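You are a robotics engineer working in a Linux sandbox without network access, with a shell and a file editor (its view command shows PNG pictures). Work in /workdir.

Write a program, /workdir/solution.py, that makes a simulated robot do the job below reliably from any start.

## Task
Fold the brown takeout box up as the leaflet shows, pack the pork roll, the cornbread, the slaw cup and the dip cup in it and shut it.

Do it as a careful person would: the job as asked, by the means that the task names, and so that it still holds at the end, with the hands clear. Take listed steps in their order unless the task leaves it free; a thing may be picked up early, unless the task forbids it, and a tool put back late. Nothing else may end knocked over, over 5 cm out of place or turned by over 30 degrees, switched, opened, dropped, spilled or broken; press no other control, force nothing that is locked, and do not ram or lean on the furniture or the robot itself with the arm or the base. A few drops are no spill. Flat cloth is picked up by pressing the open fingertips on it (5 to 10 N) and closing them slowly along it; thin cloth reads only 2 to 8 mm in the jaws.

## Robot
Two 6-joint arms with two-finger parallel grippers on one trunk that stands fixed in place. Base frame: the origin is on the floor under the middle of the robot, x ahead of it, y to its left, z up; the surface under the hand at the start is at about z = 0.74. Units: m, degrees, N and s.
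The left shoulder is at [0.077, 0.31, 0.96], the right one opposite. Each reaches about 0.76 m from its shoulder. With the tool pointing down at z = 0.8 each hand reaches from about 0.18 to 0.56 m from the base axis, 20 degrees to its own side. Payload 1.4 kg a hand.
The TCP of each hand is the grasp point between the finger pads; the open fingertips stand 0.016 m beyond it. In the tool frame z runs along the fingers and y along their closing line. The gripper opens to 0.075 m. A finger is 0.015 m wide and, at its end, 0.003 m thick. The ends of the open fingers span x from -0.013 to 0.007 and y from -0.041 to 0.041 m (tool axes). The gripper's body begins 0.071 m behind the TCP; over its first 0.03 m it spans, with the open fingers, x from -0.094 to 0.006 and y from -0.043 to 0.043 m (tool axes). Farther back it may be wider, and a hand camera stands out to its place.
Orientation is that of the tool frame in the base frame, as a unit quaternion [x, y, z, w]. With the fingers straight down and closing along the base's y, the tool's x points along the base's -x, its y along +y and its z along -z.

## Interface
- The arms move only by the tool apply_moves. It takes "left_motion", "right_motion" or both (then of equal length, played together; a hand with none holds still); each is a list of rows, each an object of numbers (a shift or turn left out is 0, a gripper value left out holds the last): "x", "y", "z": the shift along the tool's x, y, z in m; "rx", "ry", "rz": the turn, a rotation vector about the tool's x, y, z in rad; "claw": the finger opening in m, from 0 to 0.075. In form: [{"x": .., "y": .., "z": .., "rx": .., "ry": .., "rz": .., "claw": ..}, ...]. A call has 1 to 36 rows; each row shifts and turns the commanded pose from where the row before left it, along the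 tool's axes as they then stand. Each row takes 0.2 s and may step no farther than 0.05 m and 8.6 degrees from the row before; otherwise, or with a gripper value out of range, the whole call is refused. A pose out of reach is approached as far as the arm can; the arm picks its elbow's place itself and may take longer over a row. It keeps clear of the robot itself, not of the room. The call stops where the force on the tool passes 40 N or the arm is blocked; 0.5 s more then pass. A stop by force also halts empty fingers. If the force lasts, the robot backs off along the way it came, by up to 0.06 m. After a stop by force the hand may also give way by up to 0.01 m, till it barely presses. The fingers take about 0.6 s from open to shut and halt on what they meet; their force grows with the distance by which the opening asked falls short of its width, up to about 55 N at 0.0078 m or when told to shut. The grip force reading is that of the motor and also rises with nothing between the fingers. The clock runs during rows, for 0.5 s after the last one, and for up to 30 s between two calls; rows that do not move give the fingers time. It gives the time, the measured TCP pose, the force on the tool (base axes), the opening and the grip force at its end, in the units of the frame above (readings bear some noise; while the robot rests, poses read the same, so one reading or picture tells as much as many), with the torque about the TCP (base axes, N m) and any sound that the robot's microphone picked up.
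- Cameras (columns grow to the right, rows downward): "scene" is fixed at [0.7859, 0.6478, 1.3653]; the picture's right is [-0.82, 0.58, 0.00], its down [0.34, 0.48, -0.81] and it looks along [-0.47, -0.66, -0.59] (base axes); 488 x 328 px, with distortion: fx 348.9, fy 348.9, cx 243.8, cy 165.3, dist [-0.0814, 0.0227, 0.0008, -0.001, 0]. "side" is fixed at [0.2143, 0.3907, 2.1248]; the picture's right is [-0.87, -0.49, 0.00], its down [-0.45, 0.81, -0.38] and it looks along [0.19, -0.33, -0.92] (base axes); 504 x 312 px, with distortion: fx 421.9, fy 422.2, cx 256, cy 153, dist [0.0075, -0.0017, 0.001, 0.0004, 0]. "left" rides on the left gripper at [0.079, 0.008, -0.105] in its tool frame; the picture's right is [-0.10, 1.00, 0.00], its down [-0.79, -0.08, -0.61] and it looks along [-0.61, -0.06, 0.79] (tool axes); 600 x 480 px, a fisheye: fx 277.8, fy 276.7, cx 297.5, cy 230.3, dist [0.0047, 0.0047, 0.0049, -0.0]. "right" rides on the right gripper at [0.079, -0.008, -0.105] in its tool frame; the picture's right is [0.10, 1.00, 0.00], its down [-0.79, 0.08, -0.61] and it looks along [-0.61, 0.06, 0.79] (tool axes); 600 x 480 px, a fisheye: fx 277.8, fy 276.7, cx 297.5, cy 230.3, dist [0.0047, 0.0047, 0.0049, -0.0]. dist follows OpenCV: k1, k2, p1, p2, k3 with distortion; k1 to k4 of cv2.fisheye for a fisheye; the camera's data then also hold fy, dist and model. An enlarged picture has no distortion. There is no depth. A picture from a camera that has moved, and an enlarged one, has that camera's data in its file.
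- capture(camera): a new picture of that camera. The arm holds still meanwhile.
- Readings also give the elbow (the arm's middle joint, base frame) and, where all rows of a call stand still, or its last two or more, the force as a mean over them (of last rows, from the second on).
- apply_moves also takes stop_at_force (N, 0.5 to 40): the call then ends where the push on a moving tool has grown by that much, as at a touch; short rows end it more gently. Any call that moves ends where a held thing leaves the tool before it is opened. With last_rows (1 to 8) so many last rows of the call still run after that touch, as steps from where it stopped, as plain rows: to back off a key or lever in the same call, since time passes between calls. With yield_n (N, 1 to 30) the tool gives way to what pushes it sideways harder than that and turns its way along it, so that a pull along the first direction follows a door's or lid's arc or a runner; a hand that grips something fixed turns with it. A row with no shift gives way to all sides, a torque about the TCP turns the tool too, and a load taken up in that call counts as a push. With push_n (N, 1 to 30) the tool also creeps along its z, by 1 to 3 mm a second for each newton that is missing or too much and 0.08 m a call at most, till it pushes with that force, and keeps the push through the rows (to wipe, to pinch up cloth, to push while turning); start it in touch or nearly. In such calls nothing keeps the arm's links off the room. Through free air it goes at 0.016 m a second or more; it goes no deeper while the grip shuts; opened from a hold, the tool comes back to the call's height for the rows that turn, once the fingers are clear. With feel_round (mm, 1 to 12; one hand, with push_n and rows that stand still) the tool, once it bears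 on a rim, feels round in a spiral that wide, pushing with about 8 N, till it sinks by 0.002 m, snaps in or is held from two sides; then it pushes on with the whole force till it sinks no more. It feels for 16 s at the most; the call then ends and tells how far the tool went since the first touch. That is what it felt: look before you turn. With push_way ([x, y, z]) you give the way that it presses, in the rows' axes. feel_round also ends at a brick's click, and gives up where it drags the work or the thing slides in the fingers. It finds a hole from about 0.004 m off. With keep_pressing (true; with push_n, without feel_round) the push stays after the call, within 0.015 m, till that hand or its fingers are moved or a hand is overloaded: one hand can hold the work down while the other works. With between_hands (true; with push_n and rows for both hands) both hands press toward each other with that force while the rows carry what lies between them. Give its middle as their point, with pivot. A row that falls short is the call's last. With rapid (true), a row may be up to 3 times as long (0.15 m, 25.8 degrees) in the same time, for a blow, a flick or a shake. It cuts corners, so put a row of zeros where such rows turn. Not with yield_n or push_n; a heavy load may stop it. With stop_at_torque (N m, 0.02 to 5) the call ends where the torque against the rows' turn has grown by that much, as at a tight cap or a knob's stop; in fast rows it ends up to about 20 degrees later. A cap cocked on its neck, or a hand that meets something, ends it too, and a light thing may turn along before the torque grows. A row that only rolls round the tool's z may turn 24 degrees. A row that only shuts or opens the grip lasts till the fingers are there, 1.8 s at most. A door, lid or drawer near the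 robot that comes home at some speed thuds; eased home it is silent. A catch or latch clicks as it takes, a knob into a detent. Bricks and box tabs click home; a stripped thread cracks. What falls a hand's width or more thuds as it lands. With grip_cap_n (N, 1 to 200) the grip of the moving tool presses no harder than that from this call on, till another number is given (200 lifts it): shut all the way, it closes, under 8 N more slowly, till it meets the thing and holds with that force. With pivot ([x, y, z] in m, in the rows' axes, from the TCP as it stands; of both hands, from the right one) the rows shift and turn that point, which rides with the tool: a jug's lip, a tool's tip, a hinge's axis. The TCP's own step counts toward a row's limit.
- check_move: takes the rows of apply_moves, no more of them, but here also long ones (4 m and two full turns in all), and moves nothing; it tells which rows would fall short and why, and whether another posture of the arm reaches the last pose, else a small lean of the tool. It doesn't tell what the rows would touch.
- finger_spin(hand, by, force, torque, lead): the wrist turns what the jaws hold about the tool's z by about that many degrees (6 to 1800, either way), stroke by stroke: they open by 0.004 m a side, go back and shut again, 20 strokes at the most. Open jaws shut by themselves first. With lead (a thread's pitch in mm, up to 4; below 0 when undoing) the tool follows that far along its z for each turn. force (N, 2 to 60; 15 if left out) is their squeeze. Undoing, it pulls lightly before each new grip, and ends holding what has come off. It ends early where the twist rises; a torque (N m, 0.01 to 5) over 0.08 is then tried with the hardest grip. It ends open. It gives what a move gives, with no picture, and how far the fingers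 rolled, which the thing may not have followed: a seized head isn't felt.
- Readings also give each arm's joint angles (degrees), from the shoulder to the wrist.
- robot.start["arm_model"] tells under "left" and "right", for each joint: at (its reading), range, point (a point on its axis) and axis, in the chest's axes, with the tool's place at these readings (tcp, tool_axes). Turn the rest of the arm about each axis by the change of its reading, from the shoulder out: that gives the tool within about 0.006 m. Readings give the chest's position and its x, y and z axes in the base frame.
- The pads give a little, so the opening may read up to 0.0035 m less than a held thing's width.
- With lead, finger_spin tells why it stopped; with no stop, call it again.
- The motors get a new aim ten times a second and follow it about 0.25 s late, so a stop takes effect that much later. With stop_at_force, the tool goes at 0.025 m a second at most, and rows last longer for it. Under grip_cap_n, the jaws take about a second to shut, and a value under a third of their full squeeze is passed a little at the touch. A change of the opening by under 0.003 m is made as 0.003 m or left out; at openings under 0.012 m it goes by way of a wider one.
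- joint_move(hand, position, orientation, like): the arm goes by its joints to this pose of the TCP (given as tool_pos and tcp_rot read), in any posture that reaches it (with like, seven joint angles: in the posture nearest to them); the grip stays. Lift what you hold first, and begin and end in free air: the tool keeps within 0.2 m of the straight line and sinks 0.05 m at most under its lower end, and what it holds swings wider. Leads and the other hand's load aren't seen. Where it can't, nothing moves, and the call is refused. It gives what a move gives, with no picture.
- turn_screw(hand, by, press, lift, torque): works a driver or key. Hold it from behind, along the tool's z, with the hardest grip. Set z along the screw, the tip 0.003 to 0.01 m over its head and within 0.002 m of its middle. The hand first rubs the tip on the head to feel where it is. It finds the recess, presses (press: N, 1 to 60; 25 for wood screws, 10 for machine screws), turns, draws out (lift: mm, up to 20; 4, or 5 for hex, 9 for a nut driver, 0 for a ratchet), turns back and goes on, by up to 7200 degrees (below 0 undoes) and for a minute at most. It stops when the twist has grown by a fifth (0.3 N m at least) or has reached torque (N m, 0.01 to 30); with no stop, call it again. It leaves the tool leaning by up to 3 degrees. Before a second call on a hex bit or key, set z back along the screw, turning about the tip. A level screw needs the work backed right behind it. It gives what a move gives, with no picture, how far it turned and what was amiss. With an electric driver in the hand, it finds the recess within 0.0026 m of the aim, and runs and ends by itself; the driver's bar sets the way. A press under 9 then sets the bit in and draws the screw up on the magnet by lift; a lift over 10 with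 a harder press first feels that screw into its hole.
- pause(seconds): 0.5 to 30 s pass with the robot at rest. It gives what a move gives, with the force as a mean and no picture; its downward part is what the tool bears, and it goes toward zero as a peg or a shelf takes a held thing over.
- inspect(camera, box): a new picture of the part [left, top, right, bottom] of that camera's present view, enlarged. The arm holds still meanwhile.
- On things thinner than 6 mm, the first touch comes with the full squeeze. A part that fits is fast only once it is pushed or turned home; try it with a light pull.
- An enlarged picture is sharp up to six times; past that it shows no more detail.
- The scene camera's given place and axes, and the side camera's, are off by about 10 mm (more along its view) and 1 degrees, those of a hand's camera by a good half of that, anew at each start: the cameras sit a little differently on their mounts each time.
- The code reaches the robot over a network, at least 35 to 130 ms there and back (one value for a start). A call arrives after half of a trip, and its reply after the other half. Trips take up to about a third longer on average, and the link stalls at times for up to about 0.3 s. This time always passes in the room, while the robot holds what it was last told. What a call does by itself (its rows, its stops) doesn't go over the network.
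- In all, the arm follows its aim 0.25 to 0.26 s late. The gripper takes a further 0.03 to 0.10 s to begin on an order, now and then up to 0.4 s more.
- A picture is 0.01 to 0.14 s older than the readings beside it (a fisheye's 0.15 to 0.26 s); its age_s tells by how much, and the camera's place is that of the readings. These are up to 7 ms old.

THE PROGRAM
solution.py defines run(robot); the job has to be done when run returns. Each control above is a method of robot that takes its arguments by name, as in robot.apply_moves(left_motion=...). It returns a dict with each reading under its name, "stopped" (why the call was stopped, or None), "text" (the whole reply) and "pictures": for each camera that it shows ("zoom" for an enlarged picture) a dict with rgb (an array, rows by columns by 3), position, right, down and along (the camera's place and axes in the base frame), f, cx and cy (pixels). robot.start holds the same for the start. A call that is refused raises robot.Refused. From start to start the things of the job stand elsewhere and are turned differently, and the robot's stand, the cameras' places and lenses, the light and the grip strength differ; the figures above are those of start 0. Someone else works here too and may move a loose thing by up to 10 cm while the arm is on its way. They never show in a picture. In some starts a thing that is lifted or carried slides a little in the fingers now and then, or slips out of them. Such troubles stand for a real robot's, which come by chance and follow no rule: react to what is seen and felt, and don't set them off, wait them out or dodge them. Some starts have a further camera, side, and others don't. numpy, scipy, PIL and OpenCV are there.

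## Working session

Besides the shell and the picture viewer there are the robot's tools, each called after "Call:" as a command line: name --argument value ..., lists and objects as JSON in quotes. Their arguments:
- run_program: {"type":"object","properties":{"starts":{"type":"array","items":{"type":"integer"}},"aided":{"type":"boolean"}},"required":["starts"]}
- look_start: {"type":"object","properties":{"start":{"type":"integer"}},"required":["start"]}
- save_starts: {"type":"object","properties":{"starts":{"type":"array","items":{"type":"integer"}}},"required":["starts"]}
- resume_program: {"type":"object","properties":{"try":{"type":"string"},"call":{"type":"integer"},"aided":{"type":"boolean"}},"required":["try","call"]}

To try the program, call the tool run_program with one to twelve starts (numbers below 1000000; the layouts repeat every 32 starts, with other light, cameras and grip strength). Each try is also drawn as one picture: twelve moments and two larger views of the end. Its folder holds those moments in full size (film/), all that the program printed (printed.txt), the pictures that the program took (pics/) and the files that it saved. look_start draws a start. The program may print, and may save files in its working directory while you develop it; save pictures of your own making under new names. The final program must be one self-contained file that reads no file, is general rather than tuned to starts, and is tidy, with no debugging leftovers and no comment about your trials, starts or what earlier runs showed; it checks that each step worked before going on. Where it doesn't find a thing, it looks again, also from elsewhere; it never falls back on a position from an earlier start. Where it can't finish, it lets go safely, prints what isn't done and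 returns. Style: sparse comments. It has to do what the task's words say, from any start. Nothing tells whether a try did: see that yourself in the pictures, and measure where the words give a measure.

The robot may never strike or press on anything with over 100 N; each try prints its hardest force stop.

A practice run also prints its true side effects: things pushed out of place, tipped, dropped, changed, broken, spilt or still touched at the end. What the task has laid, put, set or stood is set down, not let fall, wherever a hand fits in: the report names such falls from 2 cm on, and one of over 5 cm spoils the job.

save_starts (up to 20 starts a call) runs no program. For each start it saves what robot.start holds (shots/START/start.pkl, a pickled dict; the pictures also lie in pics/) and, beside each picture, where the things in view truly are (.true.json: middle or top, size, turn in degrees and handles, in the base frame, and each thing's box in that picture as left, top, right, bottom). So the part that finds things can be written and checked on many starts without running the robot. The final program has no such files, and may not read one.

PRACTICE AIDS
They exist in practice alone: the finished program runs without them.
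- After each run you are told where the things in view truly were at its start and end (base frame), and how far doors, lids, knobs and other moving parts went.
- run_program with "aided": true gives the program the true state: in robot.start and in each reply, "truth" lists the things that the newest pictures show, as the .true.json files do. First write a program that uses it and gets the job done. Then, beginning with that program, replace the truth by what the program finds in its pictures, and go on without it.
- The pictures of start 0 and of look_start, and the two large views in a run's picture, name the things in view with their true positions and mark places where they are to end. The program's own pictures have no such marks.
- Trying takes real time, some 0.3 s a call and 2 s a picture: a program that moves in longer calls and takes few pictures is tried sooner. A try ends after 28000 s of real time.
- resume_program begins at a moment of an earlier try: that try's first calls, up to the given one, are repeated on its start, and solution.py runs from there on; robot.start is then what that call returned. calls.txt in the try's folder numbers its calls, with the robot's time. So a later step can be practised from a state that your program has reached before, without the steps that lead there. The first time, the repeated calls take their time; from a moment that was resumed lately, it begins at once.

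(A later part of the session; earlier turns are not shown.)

```bash
cd /workdir; cat src/b_model.py src/c_see.py
```

```text
def mirrored(points):
    return [(-x, y) for x, y in points[::-1]]


def both_halves(points):
    return points + mirrored(points)


def make_panels():
    """Parent, hinge point, way out from the hinge and outline of each panel on the flat blank."""
    ear = [(104.8, 88.3), (152.5, 88.3), (152.5, 128), (142.3, 147.7), (104.8, 147.7)]
    wing = [(97, 150.7), (106, 152.4), (115, 158.7), (124, 169), (133, 182.7), (141.5, 200.4), (141.5, 293), (97, 310)]
    side = [(101.6, -88.8), (154.4, -88.8), (154.4, 88.8), (101.6, 88.8)]
    table = {
        'base': (None, (0, 0), (0, 1), both_halves([(101.6, -91.5), (101.6, 91.8)])),
        'front': ('base', (0, -91.5), (0, -1), both_halves([(102.6, -144.6), (102.6, -91.5)])),
        'top': ('front', (0, -144.6), (0, -1), both_halves([(99, -151.3), (99, -144.6)])),
        'inner': ('top', (0, -151.3), (0, -1), both_halves([(95.9, -202), (98.7, -151.3)])),
        'back': ('base', (0, 91.8), (0, 1), both_halves([(101.1, 91.8), (101.1, 144.7)])),
        'lid': ('back', (0, 144.7), (0, 1), both_halves([(97.2, 144.7), (97.2, 317.6)])),
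        'flap': ('lid', (0, 317.6), (0, 1), both_halves([(91.5, 317.6), (80, 362)])),
    }
    for name, s, turn in (('near', 1, list), ('far', -1, mirrored)):
        table[name] = 'base', (s * 101.6, 0), (s, 0), turn(side)
        table[name + ' back ear'] = name, (s * 128.6, 88.3), (0, 1), turn(ear)
        table[name + ' front ear'] = name, (s * 128.6, -88.3), (0, -1), turn([(x, -y) for x, y in ear[::-1]])
        table[name + ' wing'] = 'lid', (s * 97, 247), (s, 0), turn(wing)
    return {name: (parent, vec(*hinge, 0) / 1000, vec(*out, 0), np.c_[outline, np.zeros(len(outline))] / 1000)
            for name, (parent, hinge, out, outline) in table.items()}


PANELS = make_panels()


def rim_of(outline, gap):
    """Points along a convex outline that runs anticlockwise, and the ways out from them."""
    points, ways = [], []
    for a, b in zip(outline, np.roll(outline, -1, 0)):
        count = int(round(norm(b - a) / gap))
        points += [a + (b - a) * (k + 0.5) / count for k in range(count)]
        ways += [np.cross(unit(b - a), UP)] * count
    return np.array(points), np.array(ways)


def sides_of(outline):
    """Rows (a, b, c) for which a x + b y + c is the distance outside each side."""
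    ways = np.cross(unit(np.roll(outline, -1, 0) - outline), UP)
    return np.resize(np.c_[ways[:, :2], -(ways * outline).sum(1)], (8, 3))


def lineage(name):
    return [name] + lineage(PANELS[name][0]) if PANELS[name][0] else []


NAMES = list(PANELS)
SIDES = np.array([sides_of(panel[3]) for panel in PANELS.values()])
CARRIES = np.array([[hinge in lineage(name) for hinge in NAMES] for name in NAMES])
RIMS = [rim_of(panel[3], 0.009) for panel in PANELS.values()]
RIM, RIM_OUT = (np.concatenate(part) for part in zip(*RIMS))
OWNER = np.repeat(np.arange(len(NAMES)), [len(rim[0]) for rim in RIMS])
CUT = (np.einsum('psk,nk->nps', SIDES, RIM + RIM_OUT * 0.0004 + UP).max(-1) > 0).all(1)


def across(P, eye, along, out):
    """Ways out from edges, square to them and to the lines of sight."""
    N = unit(np.cross(along, P - eye))
    return N * np.sign((N * out).sum(-1))[:, None]


class Placed:
    """Something that stands on the table."""

    floor = TABLE

    def __init__(self, x, y, yaw):
        self.set(x, y, yaw)

    def set(self, x, y, yaw):
        self.c, self.yaw, self.R = vec(x, y, self.floor), yaw, rz(yaw)

    @property
    def pose(self):
        return vec(*self.c[:2], self.yaw)

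    def w(self, *p):
        return self.c + np.array(p[0] if len(p) == 1 else p, float) @ self.R.T

    def b(self, p):
        return (p - self.c) @ self.R


class Box(Placed):
    tint = 'card'

    def __init__(self, x, y, yaw, angles=None):
        super().__init__(x, y, yaw)
        self.angles = dict.fromkeys(PANELS, 0.0) | (angles or {})

    def bent(self, angles):
        return Box(*self.pose, self.angles | angles)

    def moved(self, pose):
        return Box(*pose, self.angles)

    def place(self, name, above=None):
        """Turn and shift that carry the panel from the flat blank to where it is."""
        parent, hinge, out, _ = PANELS[name]
        if parent is None:
            return self.R, self.c + UP * CARD / 2
        R, t = above or self.place(parent)
        turned = R @ expm(vec(out[1], -out[0], 0) * np.radians(self.angles[name]))
        return turned, t + (R - turned) @ hinge

    def places(self):
        found = {}
        for name, panel in PANELS.items():
            found[name] = self.place(name, found.get(panel[0]))
        return [np.array(part) for part in zip(*found.values())]

    def hinge(self, name):
        """Middle of the hinge, and the panel's axes: out from the hinge, along it, off the inner face."""
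        R, t = self.place(name)
        _, hinge, out, _ = PANELS[name]
        return t + R @ hinge, R @ np.array([out, (-out[1], out[0], 0), UP]).T

    def slab(self, name, place=None):
        R, t = place or self.place(name)
        outline = PANELS[name][3]
        low, high = outline.min(0), outline.max(0)
        return t + R @ (low + high) / 2, R, (high - low + UP * CARD) / 2

    def slabs(self, skip=()):
        """The panels that stand up from the table."""
        slabs = [self.slab(name, place) for name, place in zip(NAMES, zip(*self.places())) if name not in skip]
        return [s for s in slabs if s[0][2] > TABLE + CARD]

    def shape(self):
        return [self.slab(name, place) for name, place in zip(NAMES, zip(*self.places()))]

    def rim(self):
        R, t = self.places()
        return np.einsum('nij,nj->ni', R[OWNER], RIM) + t[OWNER]

    def edges(self, eye):
        """The panels' outlines as seen from there: points, ways out, and whether card lies before or behind them."""
        R, t = self.places()
        local = np.einsum('pji,pj->pi', R, eye - t)
        sight = local[OWNER] - RIM
        face = np.sign(sight[:, 2]) * -np.sign((sight * RIM_OUT).sum(1))
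        out, up = np.einsum('nij,nj->ni', R[OWNER], RIM_OUT), R[OWNER, :, 2]
        P = np.einsum('nij,nj->ni', R[OWNER], RIM) + t[OWNER] + up * face[:, None] * CARD / 2
        N = across(P, eye, np.cross(up, out), out + up * face[:, None])
        rays = (P + N * 0.003 - eye) @ R
        depth = -local[:, None, 2] / (rays[..., 2] + 1e-12)
        hit = ((local[:, None] + rays * depth[..., None] + UP) @ SIDES.transpose(0, 2, 1)).max(-1) < 0.001
        hit[OWNER, np.arange(len(OWNER))] = False
        return P, N, (hit & (depth < 0.992)).any(0), hit.any(0)

    def contour(self, eye):
        P, N, _, backed = self.edges(eye)
        return P[~backed], N[~backed], OWNER[~backed]

    def marks(self, eye, gap):
        """Tints, the points where they should show or not, and the weights of these."""
        P, N, _ = self.contour(eye if self.slabs() else self.c + 100 * UP)
        P, N = (a[::len(a) // (30 if gap > 0.03 else 60) + 1] for a in (P, N))
        N = N * gap * np.resize([0.5, 1.4, 0.9], (len(N), 1))
        return [('card', P - N, 1.2), ('card', P + N, -0.8)]


class Leaflet(Placed):
    FOOT, HALF, HEIGHT, TILT = vec(0, -0.0965, 0.002), 0.21, 0.297, rx(62.5)
    DRAWINGS = (-0.098, 0.052, 0.025), (0.102, 0.045, 0.022), (0.152, 0.143, 0.015), (-0.148, 0.222, 0.01)

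    def sheet(self, u, v):
        return self.w(self.FOOT + np.stack(np.broadcast_arrays(u, v, 0), -1) @ self.TILT.T)

    def slabs(self):
        sheet = self.sheet(0, self.HEIGHT / 2), self.R @ self.TILT, vec(self.HALF + 0.01, self.HEIGHT / 2 + 0.01, 0.012)
        return [sheet, (self.w(0, 0.01, 0.01), self.R, vec(self.HALF, 0.095, 0.01))]

    def marks(self, eye, gap):
        def border(out, top):
            u, v = np.linspace(-0.19, 0.19, 10), np.linspace(0.02, top, 5)
            return np.r_[self.sheet(u, -out), self.sheet(self.HALF + out, v), self.sheet(-self.HALF - out, v)]

        brown = [self.sheet(u + r * cosd(a), v + r * sind(a)) for u, v, r in self.DRAWINGS for a in (45, 135, 225, 315)]
        white = self.sheet(*np.meshgrid((-0.18, -0.02, 0.04, 0.17), (0.03, 0.07))).reshape(-1, 3)
        return [('paper', np.r_[border(-min(gap, 0.015), 0.28), white], 1), ('paper', border(gap, 0.1), -0.7), ('card', np.array(brown), 1.5)]


class Table:
    def __init__(self, outs, reaches):
        self.outs, self.reaches = outs, reaches

    def inside(self, P):
        """How far the points lie within the table's edges."""
        return (self.reaches - P @ self.outs.T).min(-1)


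def span(name):
    _, hinge, out, outline = PANELS[name]
    return ((outline - hinge) @ out).max() + (span('inner') if name == 'top' else 0)


def hand_balls(width):
    """Balls that fill the hand, in the tool's axes from the fingertip; the tips come first."""
    balls = []
    for depth, count in ((2, 2), (8, 3), (15, 3), (23, 4), (32, 4), (43, 4), (55, 4), (68, 4)):
        r = max(1.5, np.interp(depth, (0, 28, 68), (2, 6.5, 23.5)) / 2)
        for x in np.linspace(6 - r, -7 - 0.93 * depth + r, count):
            balls += [(x, s * (width * 500 + r), -depth, r) for s in (1, -1)]
    balls += [(x, y, -88, 15) for x in (-8, -32, -56, -82) for y in (-30, 0, 30)]
    balls += [(-45, 0, -125, 32), (-45, 0, -165, 30), (-82, 0, -116, 17), (85, 0, -132, 20)] + [(x, 0, -134, 8) for x in (5, 25, 45)]
    return np.array(balls) / 1000


WRIST_BALLS = np.array([(-70, 0, 78, 33), (-70, 0, 55, 31), (-25, 0, 66, 32), (-3, 0, 10, 47)]) / 1000
FOREARM_BALLS = np.array([(0, 0, -42, 40), (0, 0, -100, 35), (0, 0, -150, 38), (0, 0, -195, 48), (10, 0, -240, 70)]) / 1000


FINGERS = 56


def body(name, q, width=0.0):
    pts, R = links(name, q)
    swing, slope = rz(q[..., 0]), q[..., 1] + q[..., 2]
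    parts = (pts[4], R, hand_balls(width)), (pts[2], swing @ ry(slope + q[..., 3]), WRIST_BALLS), (pts[2], swing @ ry(slope), FOREARM_BALLS)
    centres = [p[..., None, :] + balls[:, :3] @ np.swapaxes(axes, -1, -2) for p, axes, balls in parts]
    return np.concatenate(centres, -2).astype(np.float32), np.concatenate([balls[:, 3] for _, _, balls in parts]).astype(np.float32)


def coarse(centres, radii):
    keep = (radii > 0.0075) | (np.arange(len(radii)) < 2)
    return centres[..., keep, :], radii[keep]


def bulk(centres, radii):
    keep = np.nonzero(radii > 0.0195)[0]
    return centres[..., keep, :], radii[keep]


def slab_gap(centres, radii, slabs):
    flat = centres.reshape(-1, 3).T
    gap = np.ones(flat.shape[1], np.float32)
    for middle, R, half in slabs:
        d = np.abs(np.float32(R.T) @ flat - np.float32(middle @ R)[:, None]) - np.float32(half)[:, None]
        gap = np.minimum(gap, np.sqrt((np.maximum(d, 0) ** 2).sum(0)) + np.minimum(d.max(0), 0))
    return (gap.reshape(centres.shape[:-1]) - radii).min(-1)


def ball_gap(centres, radii, others, other_radii):
    flat = centres.reshape(-1, 3)
    pairs = (-2 * others) @ flat.T
    pairs += (others ** 2).sum(1)[:, None] + np.float32(1e-6)
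    pairs += (flat ** 2).sum(1)
    np.sqrt(np.abs(pairs, out=pairs), out=pairs)
    pairs -= other_radii[:, None]
    return (pairs.min(0).reshape(centres.shape[:-1]) - radii).min(-1)


def jut(R, way, width=0.0):
    """How far the chisel-shaped tips stand out that way from the point between them."""
    d = way @ R
    return np.maximum(0.006 * d[..., 0], -0.007 * d[..., 0]) + (width / 2 + 0.002) * np.abs(d[..., 1])


def lowest(R, width=0.0):
    return jut(R, -UP, width)


TRUNK = [(vec(*middle), np.eye(3), vec(*half)) for middle, half in (
    ((0.03, 0, 0.826), (0.134, 0.435, 0.035)), ((0, 0, 0.9), (0.14, 0.12, 0.06)),
    ((0.06, 0.3, 0.94), (0.055, 0.05, 0.1)), ((0.06, -0.3, 0.94), (0.055, 0.05, 0.1)))]


RAIL = np.array([(x, y, z, 16) for x, z in ((-5, -92), (-12, -110)) for y in (-60, -40, -20, 0, 20, 40, 60)]) / 1000


def screen(name, q, width):
    """Balls that cover all of the arm that a camera may see."""
    centres, radii = body(name, q, width)
    pts, R = links(name, q)
    upper = np.linspace(pts[0], pts[1], 7)
    return np.concatenate([centres, pts[4] + RAIL[:, :3] @ R.T, upper]), np.concatenate([radii, RAIL[:, 3], np.full(7, 0.05)])


def project(lens, Q):
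    x, y, z, d = Q[..., 0], Q[..., 1], Q[..., 2], lens.get('dist')
    if lens.get('model') == 'fisheye':
        r = np.hypot(x, y)
        angle = np.arctan2(r, z)
        a2 = angle * angle
        scale = angle * (1 + a2 * (d[0] + a2 * (d[1] + a2 * (d[2] + a2 * d[3])))) / np.maximum(r, 1e-9)
        u, v = x * scale, y * scale
    else:
        z = np.maximum(z, 1e-4)
        u, v = x / z, y / z
        if d is not None:
            r2 = np.minimum(u * u + v * v, 2)
            k = 1 + r2 * (d[0] + r2 * (d[1] + r2 * d[4]))
            u, v = u * k + 2 * d[2] * u * v + d[3] * (r2 + 2 * u * u), v * k + d[2] * (r2 + 2 * v * v) + 2 * d[3] * u * v
    return np.stack([lens['cx'] + lens['f'] * u, lens['cy'] + lens.get('fy', lens['f']) * v], -1)


def sights(lens, uv):
    """Near enough, the lines of sight of these pixels in the camera's axes."""
    xy = (uv - [lens['cx'], lens['cy']]) / lens['f']
    r = norm(xy)[..., None] + 1e-9
    if lens.get('model') == 'fisheye':
        angle = r / (1 + lens['dist'][0] * r * r)
        return np.concatenate([xy * np.sin(angle) / r, np.cos(angle)], -1)
    return unit(np.concatenate([xy, 1 + lens.get('dist', [0])[0] * r * r], -1))


def told_pose(picture):
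    U, _, V = np.linalg.svd(np.array([picture['right'], picture['down'], picture['along']], float).T)
    return np.array(picture['position'], float), U @ V


def sample(image, uv):
    flat = np.float32(uv).reshape(-1, 2)
    rows = np.resize(flat, (len(flat) // 1024 + 1, 1024, 2))
    values = cv2.remap(image, rows, None, cv2.INTER_LINEAR, borderValue=(np.nan,) * 4)
    return values.reshape(-1, *image.shape[2:])[:len(flat)].reshape(uv.shape[:-1] + image.shape[2:])


def ramp(x, low, high):
    return np.clip((x - low) / (high - low), 0, 1)


def pierce(eye, rays, slab):
    """How far along each ray the slab is met; infinite where it isn't."""
    middle, R, half = slab
    start, way = (eye - middle) @ R, rays @ R + 1e-9
    near, far = (-start / way - np.abs(half / way)).max(-1), (-start / way + np.abs(half / way)).min(-1)
    return np.where((far > near) & (near > 0), near, np.inf)


def balance(picture):
    """Gains that make grey things grey."""
    rgb = cv2.blur(np.float32(picture['rgb']), (5, 5))[::5, ::5].reshape(-1, 3)
    cast = np.log(rgb[(rgb.min(1) > 25) & (rgb.max(1) < 240)])
    cast -= cast.mean(1, keepdims=True)
    usual = np.median(cast, 0)
    for _ in range(3):
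        usual = np.median(cast[norm(cast - usual) < 0.1], 0)
    return np.float32(np.exp(-usual))


class Shot:
    """A picture with its camera's place, how unsure that is, and what the robot hides in it."""

    def __init__(self, picture, pose, doubt, gains, balls, slabs):
        self.lens, (self.eye, self.R), self.doubt = picture, pose, np.repeat(doubt, 3)
        self.rgb = cv2.GaussianBlur(np.float32(picture['rgb']), (0, 0), 0.8) * gains
        height, width = self.rgb.shape[:2]
        grid = np.stack(np.meshgrid(np.arange(2, width + 3, 6), np.arange(2, height + 3, 6)), -1)
        self.rays = np.float32(sights(picture, grid) @ self.R.T)
        offsets = np.float32(balls[0] - self.eye)
        spread = (balls[1] + 0.001 + 0.012 * norm(offsets)) / norm(offsets)
        hidden = (self.rays @ unit(offsets).T > np.sqrt(np.maximum(1 - spread ** 2, 0)) + (spread > 0.7)).any(-1)
        if picture.get('model') == 'fisheye':
            hidden |= norm(grid - [picture['cx'], picture['cy']]) > 1.05 * picture['f']
        self.veil, self.maps = np.zeros((height, width), np.float32), {}
        self.hide(slabs, hidden)

    def hide(self, slabs, hidden=False):
        for slab in slabs:
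            hidden = hidden | np.isfinite(pierce(self.eye, self.rays, slab))
        hidden = np.kron(hidden, np.ones((6, 6), bool))
        self.veil[hidden[:self.veil.shape[0], :self.veil.shape[1]]] = np.nan
        self.maps = {}

    def uv(self, P):
        return project(self.lens, (P - self.eye.astype(P.dtype)) @ self.R.astype(P.dtype))

    def read(self, tint, P):
        """The value of one of the TINTS at these points; not a number where they aren't seen."""
        if tint not in self.maps:
            self.maps[tint] = np.float32(TINTS[tint](*cv2.split(self.rgb)) + self.veil)
        return sample(self.maps[tint], self.uv(P))


def card(r, g, b):
    return ramp((r - b) / (r + g + b + 30), 0.05, 0.12)


TINTS = {
    'card': card,
    'warmth': lambda r, g, b: (r - b) / 40,
    'paper': lambda r, g, b: ramp(b / np.percentile(g[::8, ::8], 25).clip(45, 95), 1.15, 1.7) * (1 - card(r, g, b)),
    'light': lambda r, g, b: np.log(r + g + b + 30),
}
SHARP = {'card': 'warmth'}


def locate(thing, shots, spread, gaps, count=2000):
    """Moves the thing to where its marks fit the pictures best, within the spread; tells how well they fit and how many are seen."""
    poses = thing.pose + RANDOM.uniform(-1, 1, (count, 3)) * spread
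    poses[0], spread = thing.pose, vec(*spread) * 2.5 / count ** (1 / 3)
    for gap in gaps:
        score, seen = 0, 1e-9
        turns, places = np.float32(rz(-poses[:, 2])), np.float32(poses * [1, 1, 0] + UP * thing.floor)[:, None]
        for shot in shots:
            for tint, P, weight in thing.marks(shot.eye, gap):
                values = shot.read(tint, np.float32(thing.b(P)) @ turns + places)
                score, seen = score + weight * np.nansum(2 * values - 1, 1), seen + abs(weight) * np.isfinite(values).sum(1)
        best = np.argsort(-score)[:30]
        thing.set(*poses[best[0]])
        poses = poses[best[(RANDOM.uniform(size=400) ** 2 * 30).astype(int)]] + RANDOM.normal(size=(400, 3)) * spread
        poses[0], spread = thing.pose, spread / 2
    return score[best[0]] / seen[best[0]], seen[best[0]]


def find_edges(shot, tint, P, N, reach):
    """How far out from each point the tint falls off, and the size of a pixel there."""
    pixel = 0.001 / norm(shot.uv(P + N * 0.001) - shot.uv(P)).clip(0.05)
    half = int(np.clip(reach / np.median(pixel) / 0.7, 3, 22))
    step = np.maximum(reach / half, 0.5 * pixel)
    marks = np.arange(-half - 2, half + 3)
    profile = shot.read(SHARP.get(tint, tint), P[:, None] + N[:, None] * (step[:, None] * marks)[..., None])
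    fall = np.nan_to_num(profile[:, :-4] + profile[:, 1:-3] - profile[:, 3:-1] - profile[:, 4:]) / 2
    k, rows = np.argmax(fall * (1 - 0.3 * np.abs(marks[2:-2]) / half), 1), np.arange(len(P))
    a, b, c = (fall[rows, np.clip(k + i, 0, 2 * half)] for i in (-1, 0, 1))
    offset = (k - half + np.clip(0.5 * (a - c) / np.minimum(a - 2 * b + c, -1e-6), -0.5, 0.5)) * step
    beyond = shot.read(tint, P + N * (offset + 3 * step)[:, None])
    return np.where((b > 0.2) & (k > 0) & (k < 2 * half) & (beyond < 0.6), offset, np.nan), pixel


def refine(thing, shots, reaches, free=(0.03, 0.03, 8), hinges=None):
    """Fits the thing's pose, the named hinges and the cameras' places to the outlines; tells how many points agree in each picture."""
    hinges = hinges or {}
    own = 3 + len(hinges)
    sigma = np.concatenate([free, list(hinges.values())] + [shot.doubt for shot in shots]) + 1e-7
    done = np.zeros(len(sigma))
    for reach in reaches:
        rows, offsets, pixels, counts = [], [], [], []
        for k, shot in enumerate(shots):
            P, N, owner = thing.contour(shot.eye)
            offset, pixel = find_edges(shot, thing.tint, P, N, reach + 0.5 * shot.doubt[0])
            P, N, owner, pixel, offset = (a[np.isfinite(offset)] for a in (P, N, owner, pixel, offset))
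            J = np.zeros((len(P), len(sigma)))
            J[:, :2], J[:, 2] = N[:, :2], np.radians(np.cross(P - thing.c, N)[:, 2])
            for i, name in enumerate(hinges):
                O, M = thing.hinge(name)
                J[:, 3 + i] = -np.radians(np.cross(P - O, N) @ M[:, 1]) * CARRIES[owner, NAMES.index(name)]
            J[:, own + 6 * k:own + 6 * k + 6] = -np.c_[N, np.cross(P - shot.eye, N)]
            rows.append(J * sigma)
            offsets.append(offset)
            pixels.append(pixel)
            counts.append(np.full(len(P), k))
        J, offset, pixel = (np.concatenate(a) for a in (rows, offsets, pixels))
        noise, error = np.hypot(0.6 * pixel, 0.0005), offset
        for share in (1, 0.5, 0.25, 0.15, 0.15):
            scale = np.maximum(reach * share, noise)
            weight = 1 / (1 + (error / scale / 1.5) ** 2) ** 2 / scale ** 2
            x = np.linalg.solve(J.T @ (J * weight[:, None]) + np.eye(len(sigma)), J.T @ (weight * offset) - done)
            error = offset - J @ x
        done, x = done + x, x * sigma
        thing.set(*(thing.pose + x[:3]))
        for name, turn in zip(hinges, x[3:]):
            thing.angles[name] += turn
        for shot, change in zip(shots, x[own:].reshape(-1, 6)):
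            shot.eye, shot.R = shot.eye + change[:3], expm(change[3:]) @ shot.R
    return np.bincount(np.concatenate(counts)[np.abs(error) < 2 * noise], minlength=len(shots))


def find_blank(shots):
    """The flat blank, with the cameras' places fitted to it; None if it isn't seen."""
    rough = Box(0.45, 0, 0)
    locate(rough, shots, (0.3, 0.5, 180), (0.04, 0.035, 0.025), 9000)
    tries = []
    for box in (rough, Box(*rough.w(0, 0.15, 0)[:2], rough.yaw + 180)):
        copies = [copy.copy(shot) for shot in shots]
        locate(box, copies, (0.06, 0.06, 10), (0.025, 0.02, 0.015), 600)
        tries.append((refine(box, copies, (0.04, 0.025, 0.015, 0.008, 0.004, 0.002)).sum(), box, copies))
    (worse, *_), (count, box, copies) = sorted(tries, key=lambda t: t[0])
    shots[:] = copies
    print('   blank', count, worse)  #D
    return box if count > 100 and count > 1.2 * worse else None


def find_leaflet(shots):
    for _ in range(3):
        leaflet = Leaflet(0.6, 0, 0)
        fit, seen = locate(leaflet, shots, (0.4, 0.7, 180), (0.04, 0.03, 0.02, 0.012, 0.008), 15000)
        if fit > 0.45 and seen > 40:
            return leaflet
    return None


def find_table(shots, box):
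    """The table's edges are the straight steps from dark to light round the blank."""
    def steps(azimuths, reach):
        out, along = hor(azimuths)[:, None, None], hor(azimuths + 90)[:, None, None]
        P = np.float32(box.c + out * reach[..., None, None] + along * np.arange(-0.6, 0.61, 0.04)[:, None])
        total = 0
        for shot, dark in zip(shots, darks):
            below = np.float32(((shot.eye - P) * out).sum(-1) > 0)[..., None] * np.float32(UP * 0.02)
            light = shot.read('light', P - below)
            total = total + np.nansum(np.clip((light[:, 2:] - light[:, :-2]) / 0.3, -1, 1) * (light[:, :-2] < dark + 0.6), -1)
        return total.max(1), np.take_along_axis(reach + 0 * azimuths[:, None], total.argmax(1)[:, None] + 1, 1)[:, 0]

    P, N, _ = box.contour(box.c + 100 * UP)
    darks = [np.nanmedian(np.r_[shot.read('light', P + N * 0.015), 5.4]) for shot in shots]
    strength, reach = (a.reshape(4, -1) for a in steps(np.arange(0, 360, 2.0), np.arange(0.06, 0.8, 0.012)[None]))
    k = np.argmax(strength.sum(0))
    sides = np.nonzero(strength[:, k] > 8)[0]
    turns = np.arange(-2, 2.1, 0.25)
    fine = [steps(2 * k + 90 * side + turns, reach[side, k] + np.arange(-0.03, 0.031, 0.003)[None]) for side in sides]
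    if not fine:
        return None
    i = np.argmax(sum(f[0] for f in fine))
    outs = hor(2 * k + 90 * sides + turns[i])
    print('   table', strength[:, k].round(), azimuth(outs).round(1), [f[1][i].round(3) for f in fine])  #D
    return Table(outs, outs @ box.c + [f[1][i] for f in fine])
```

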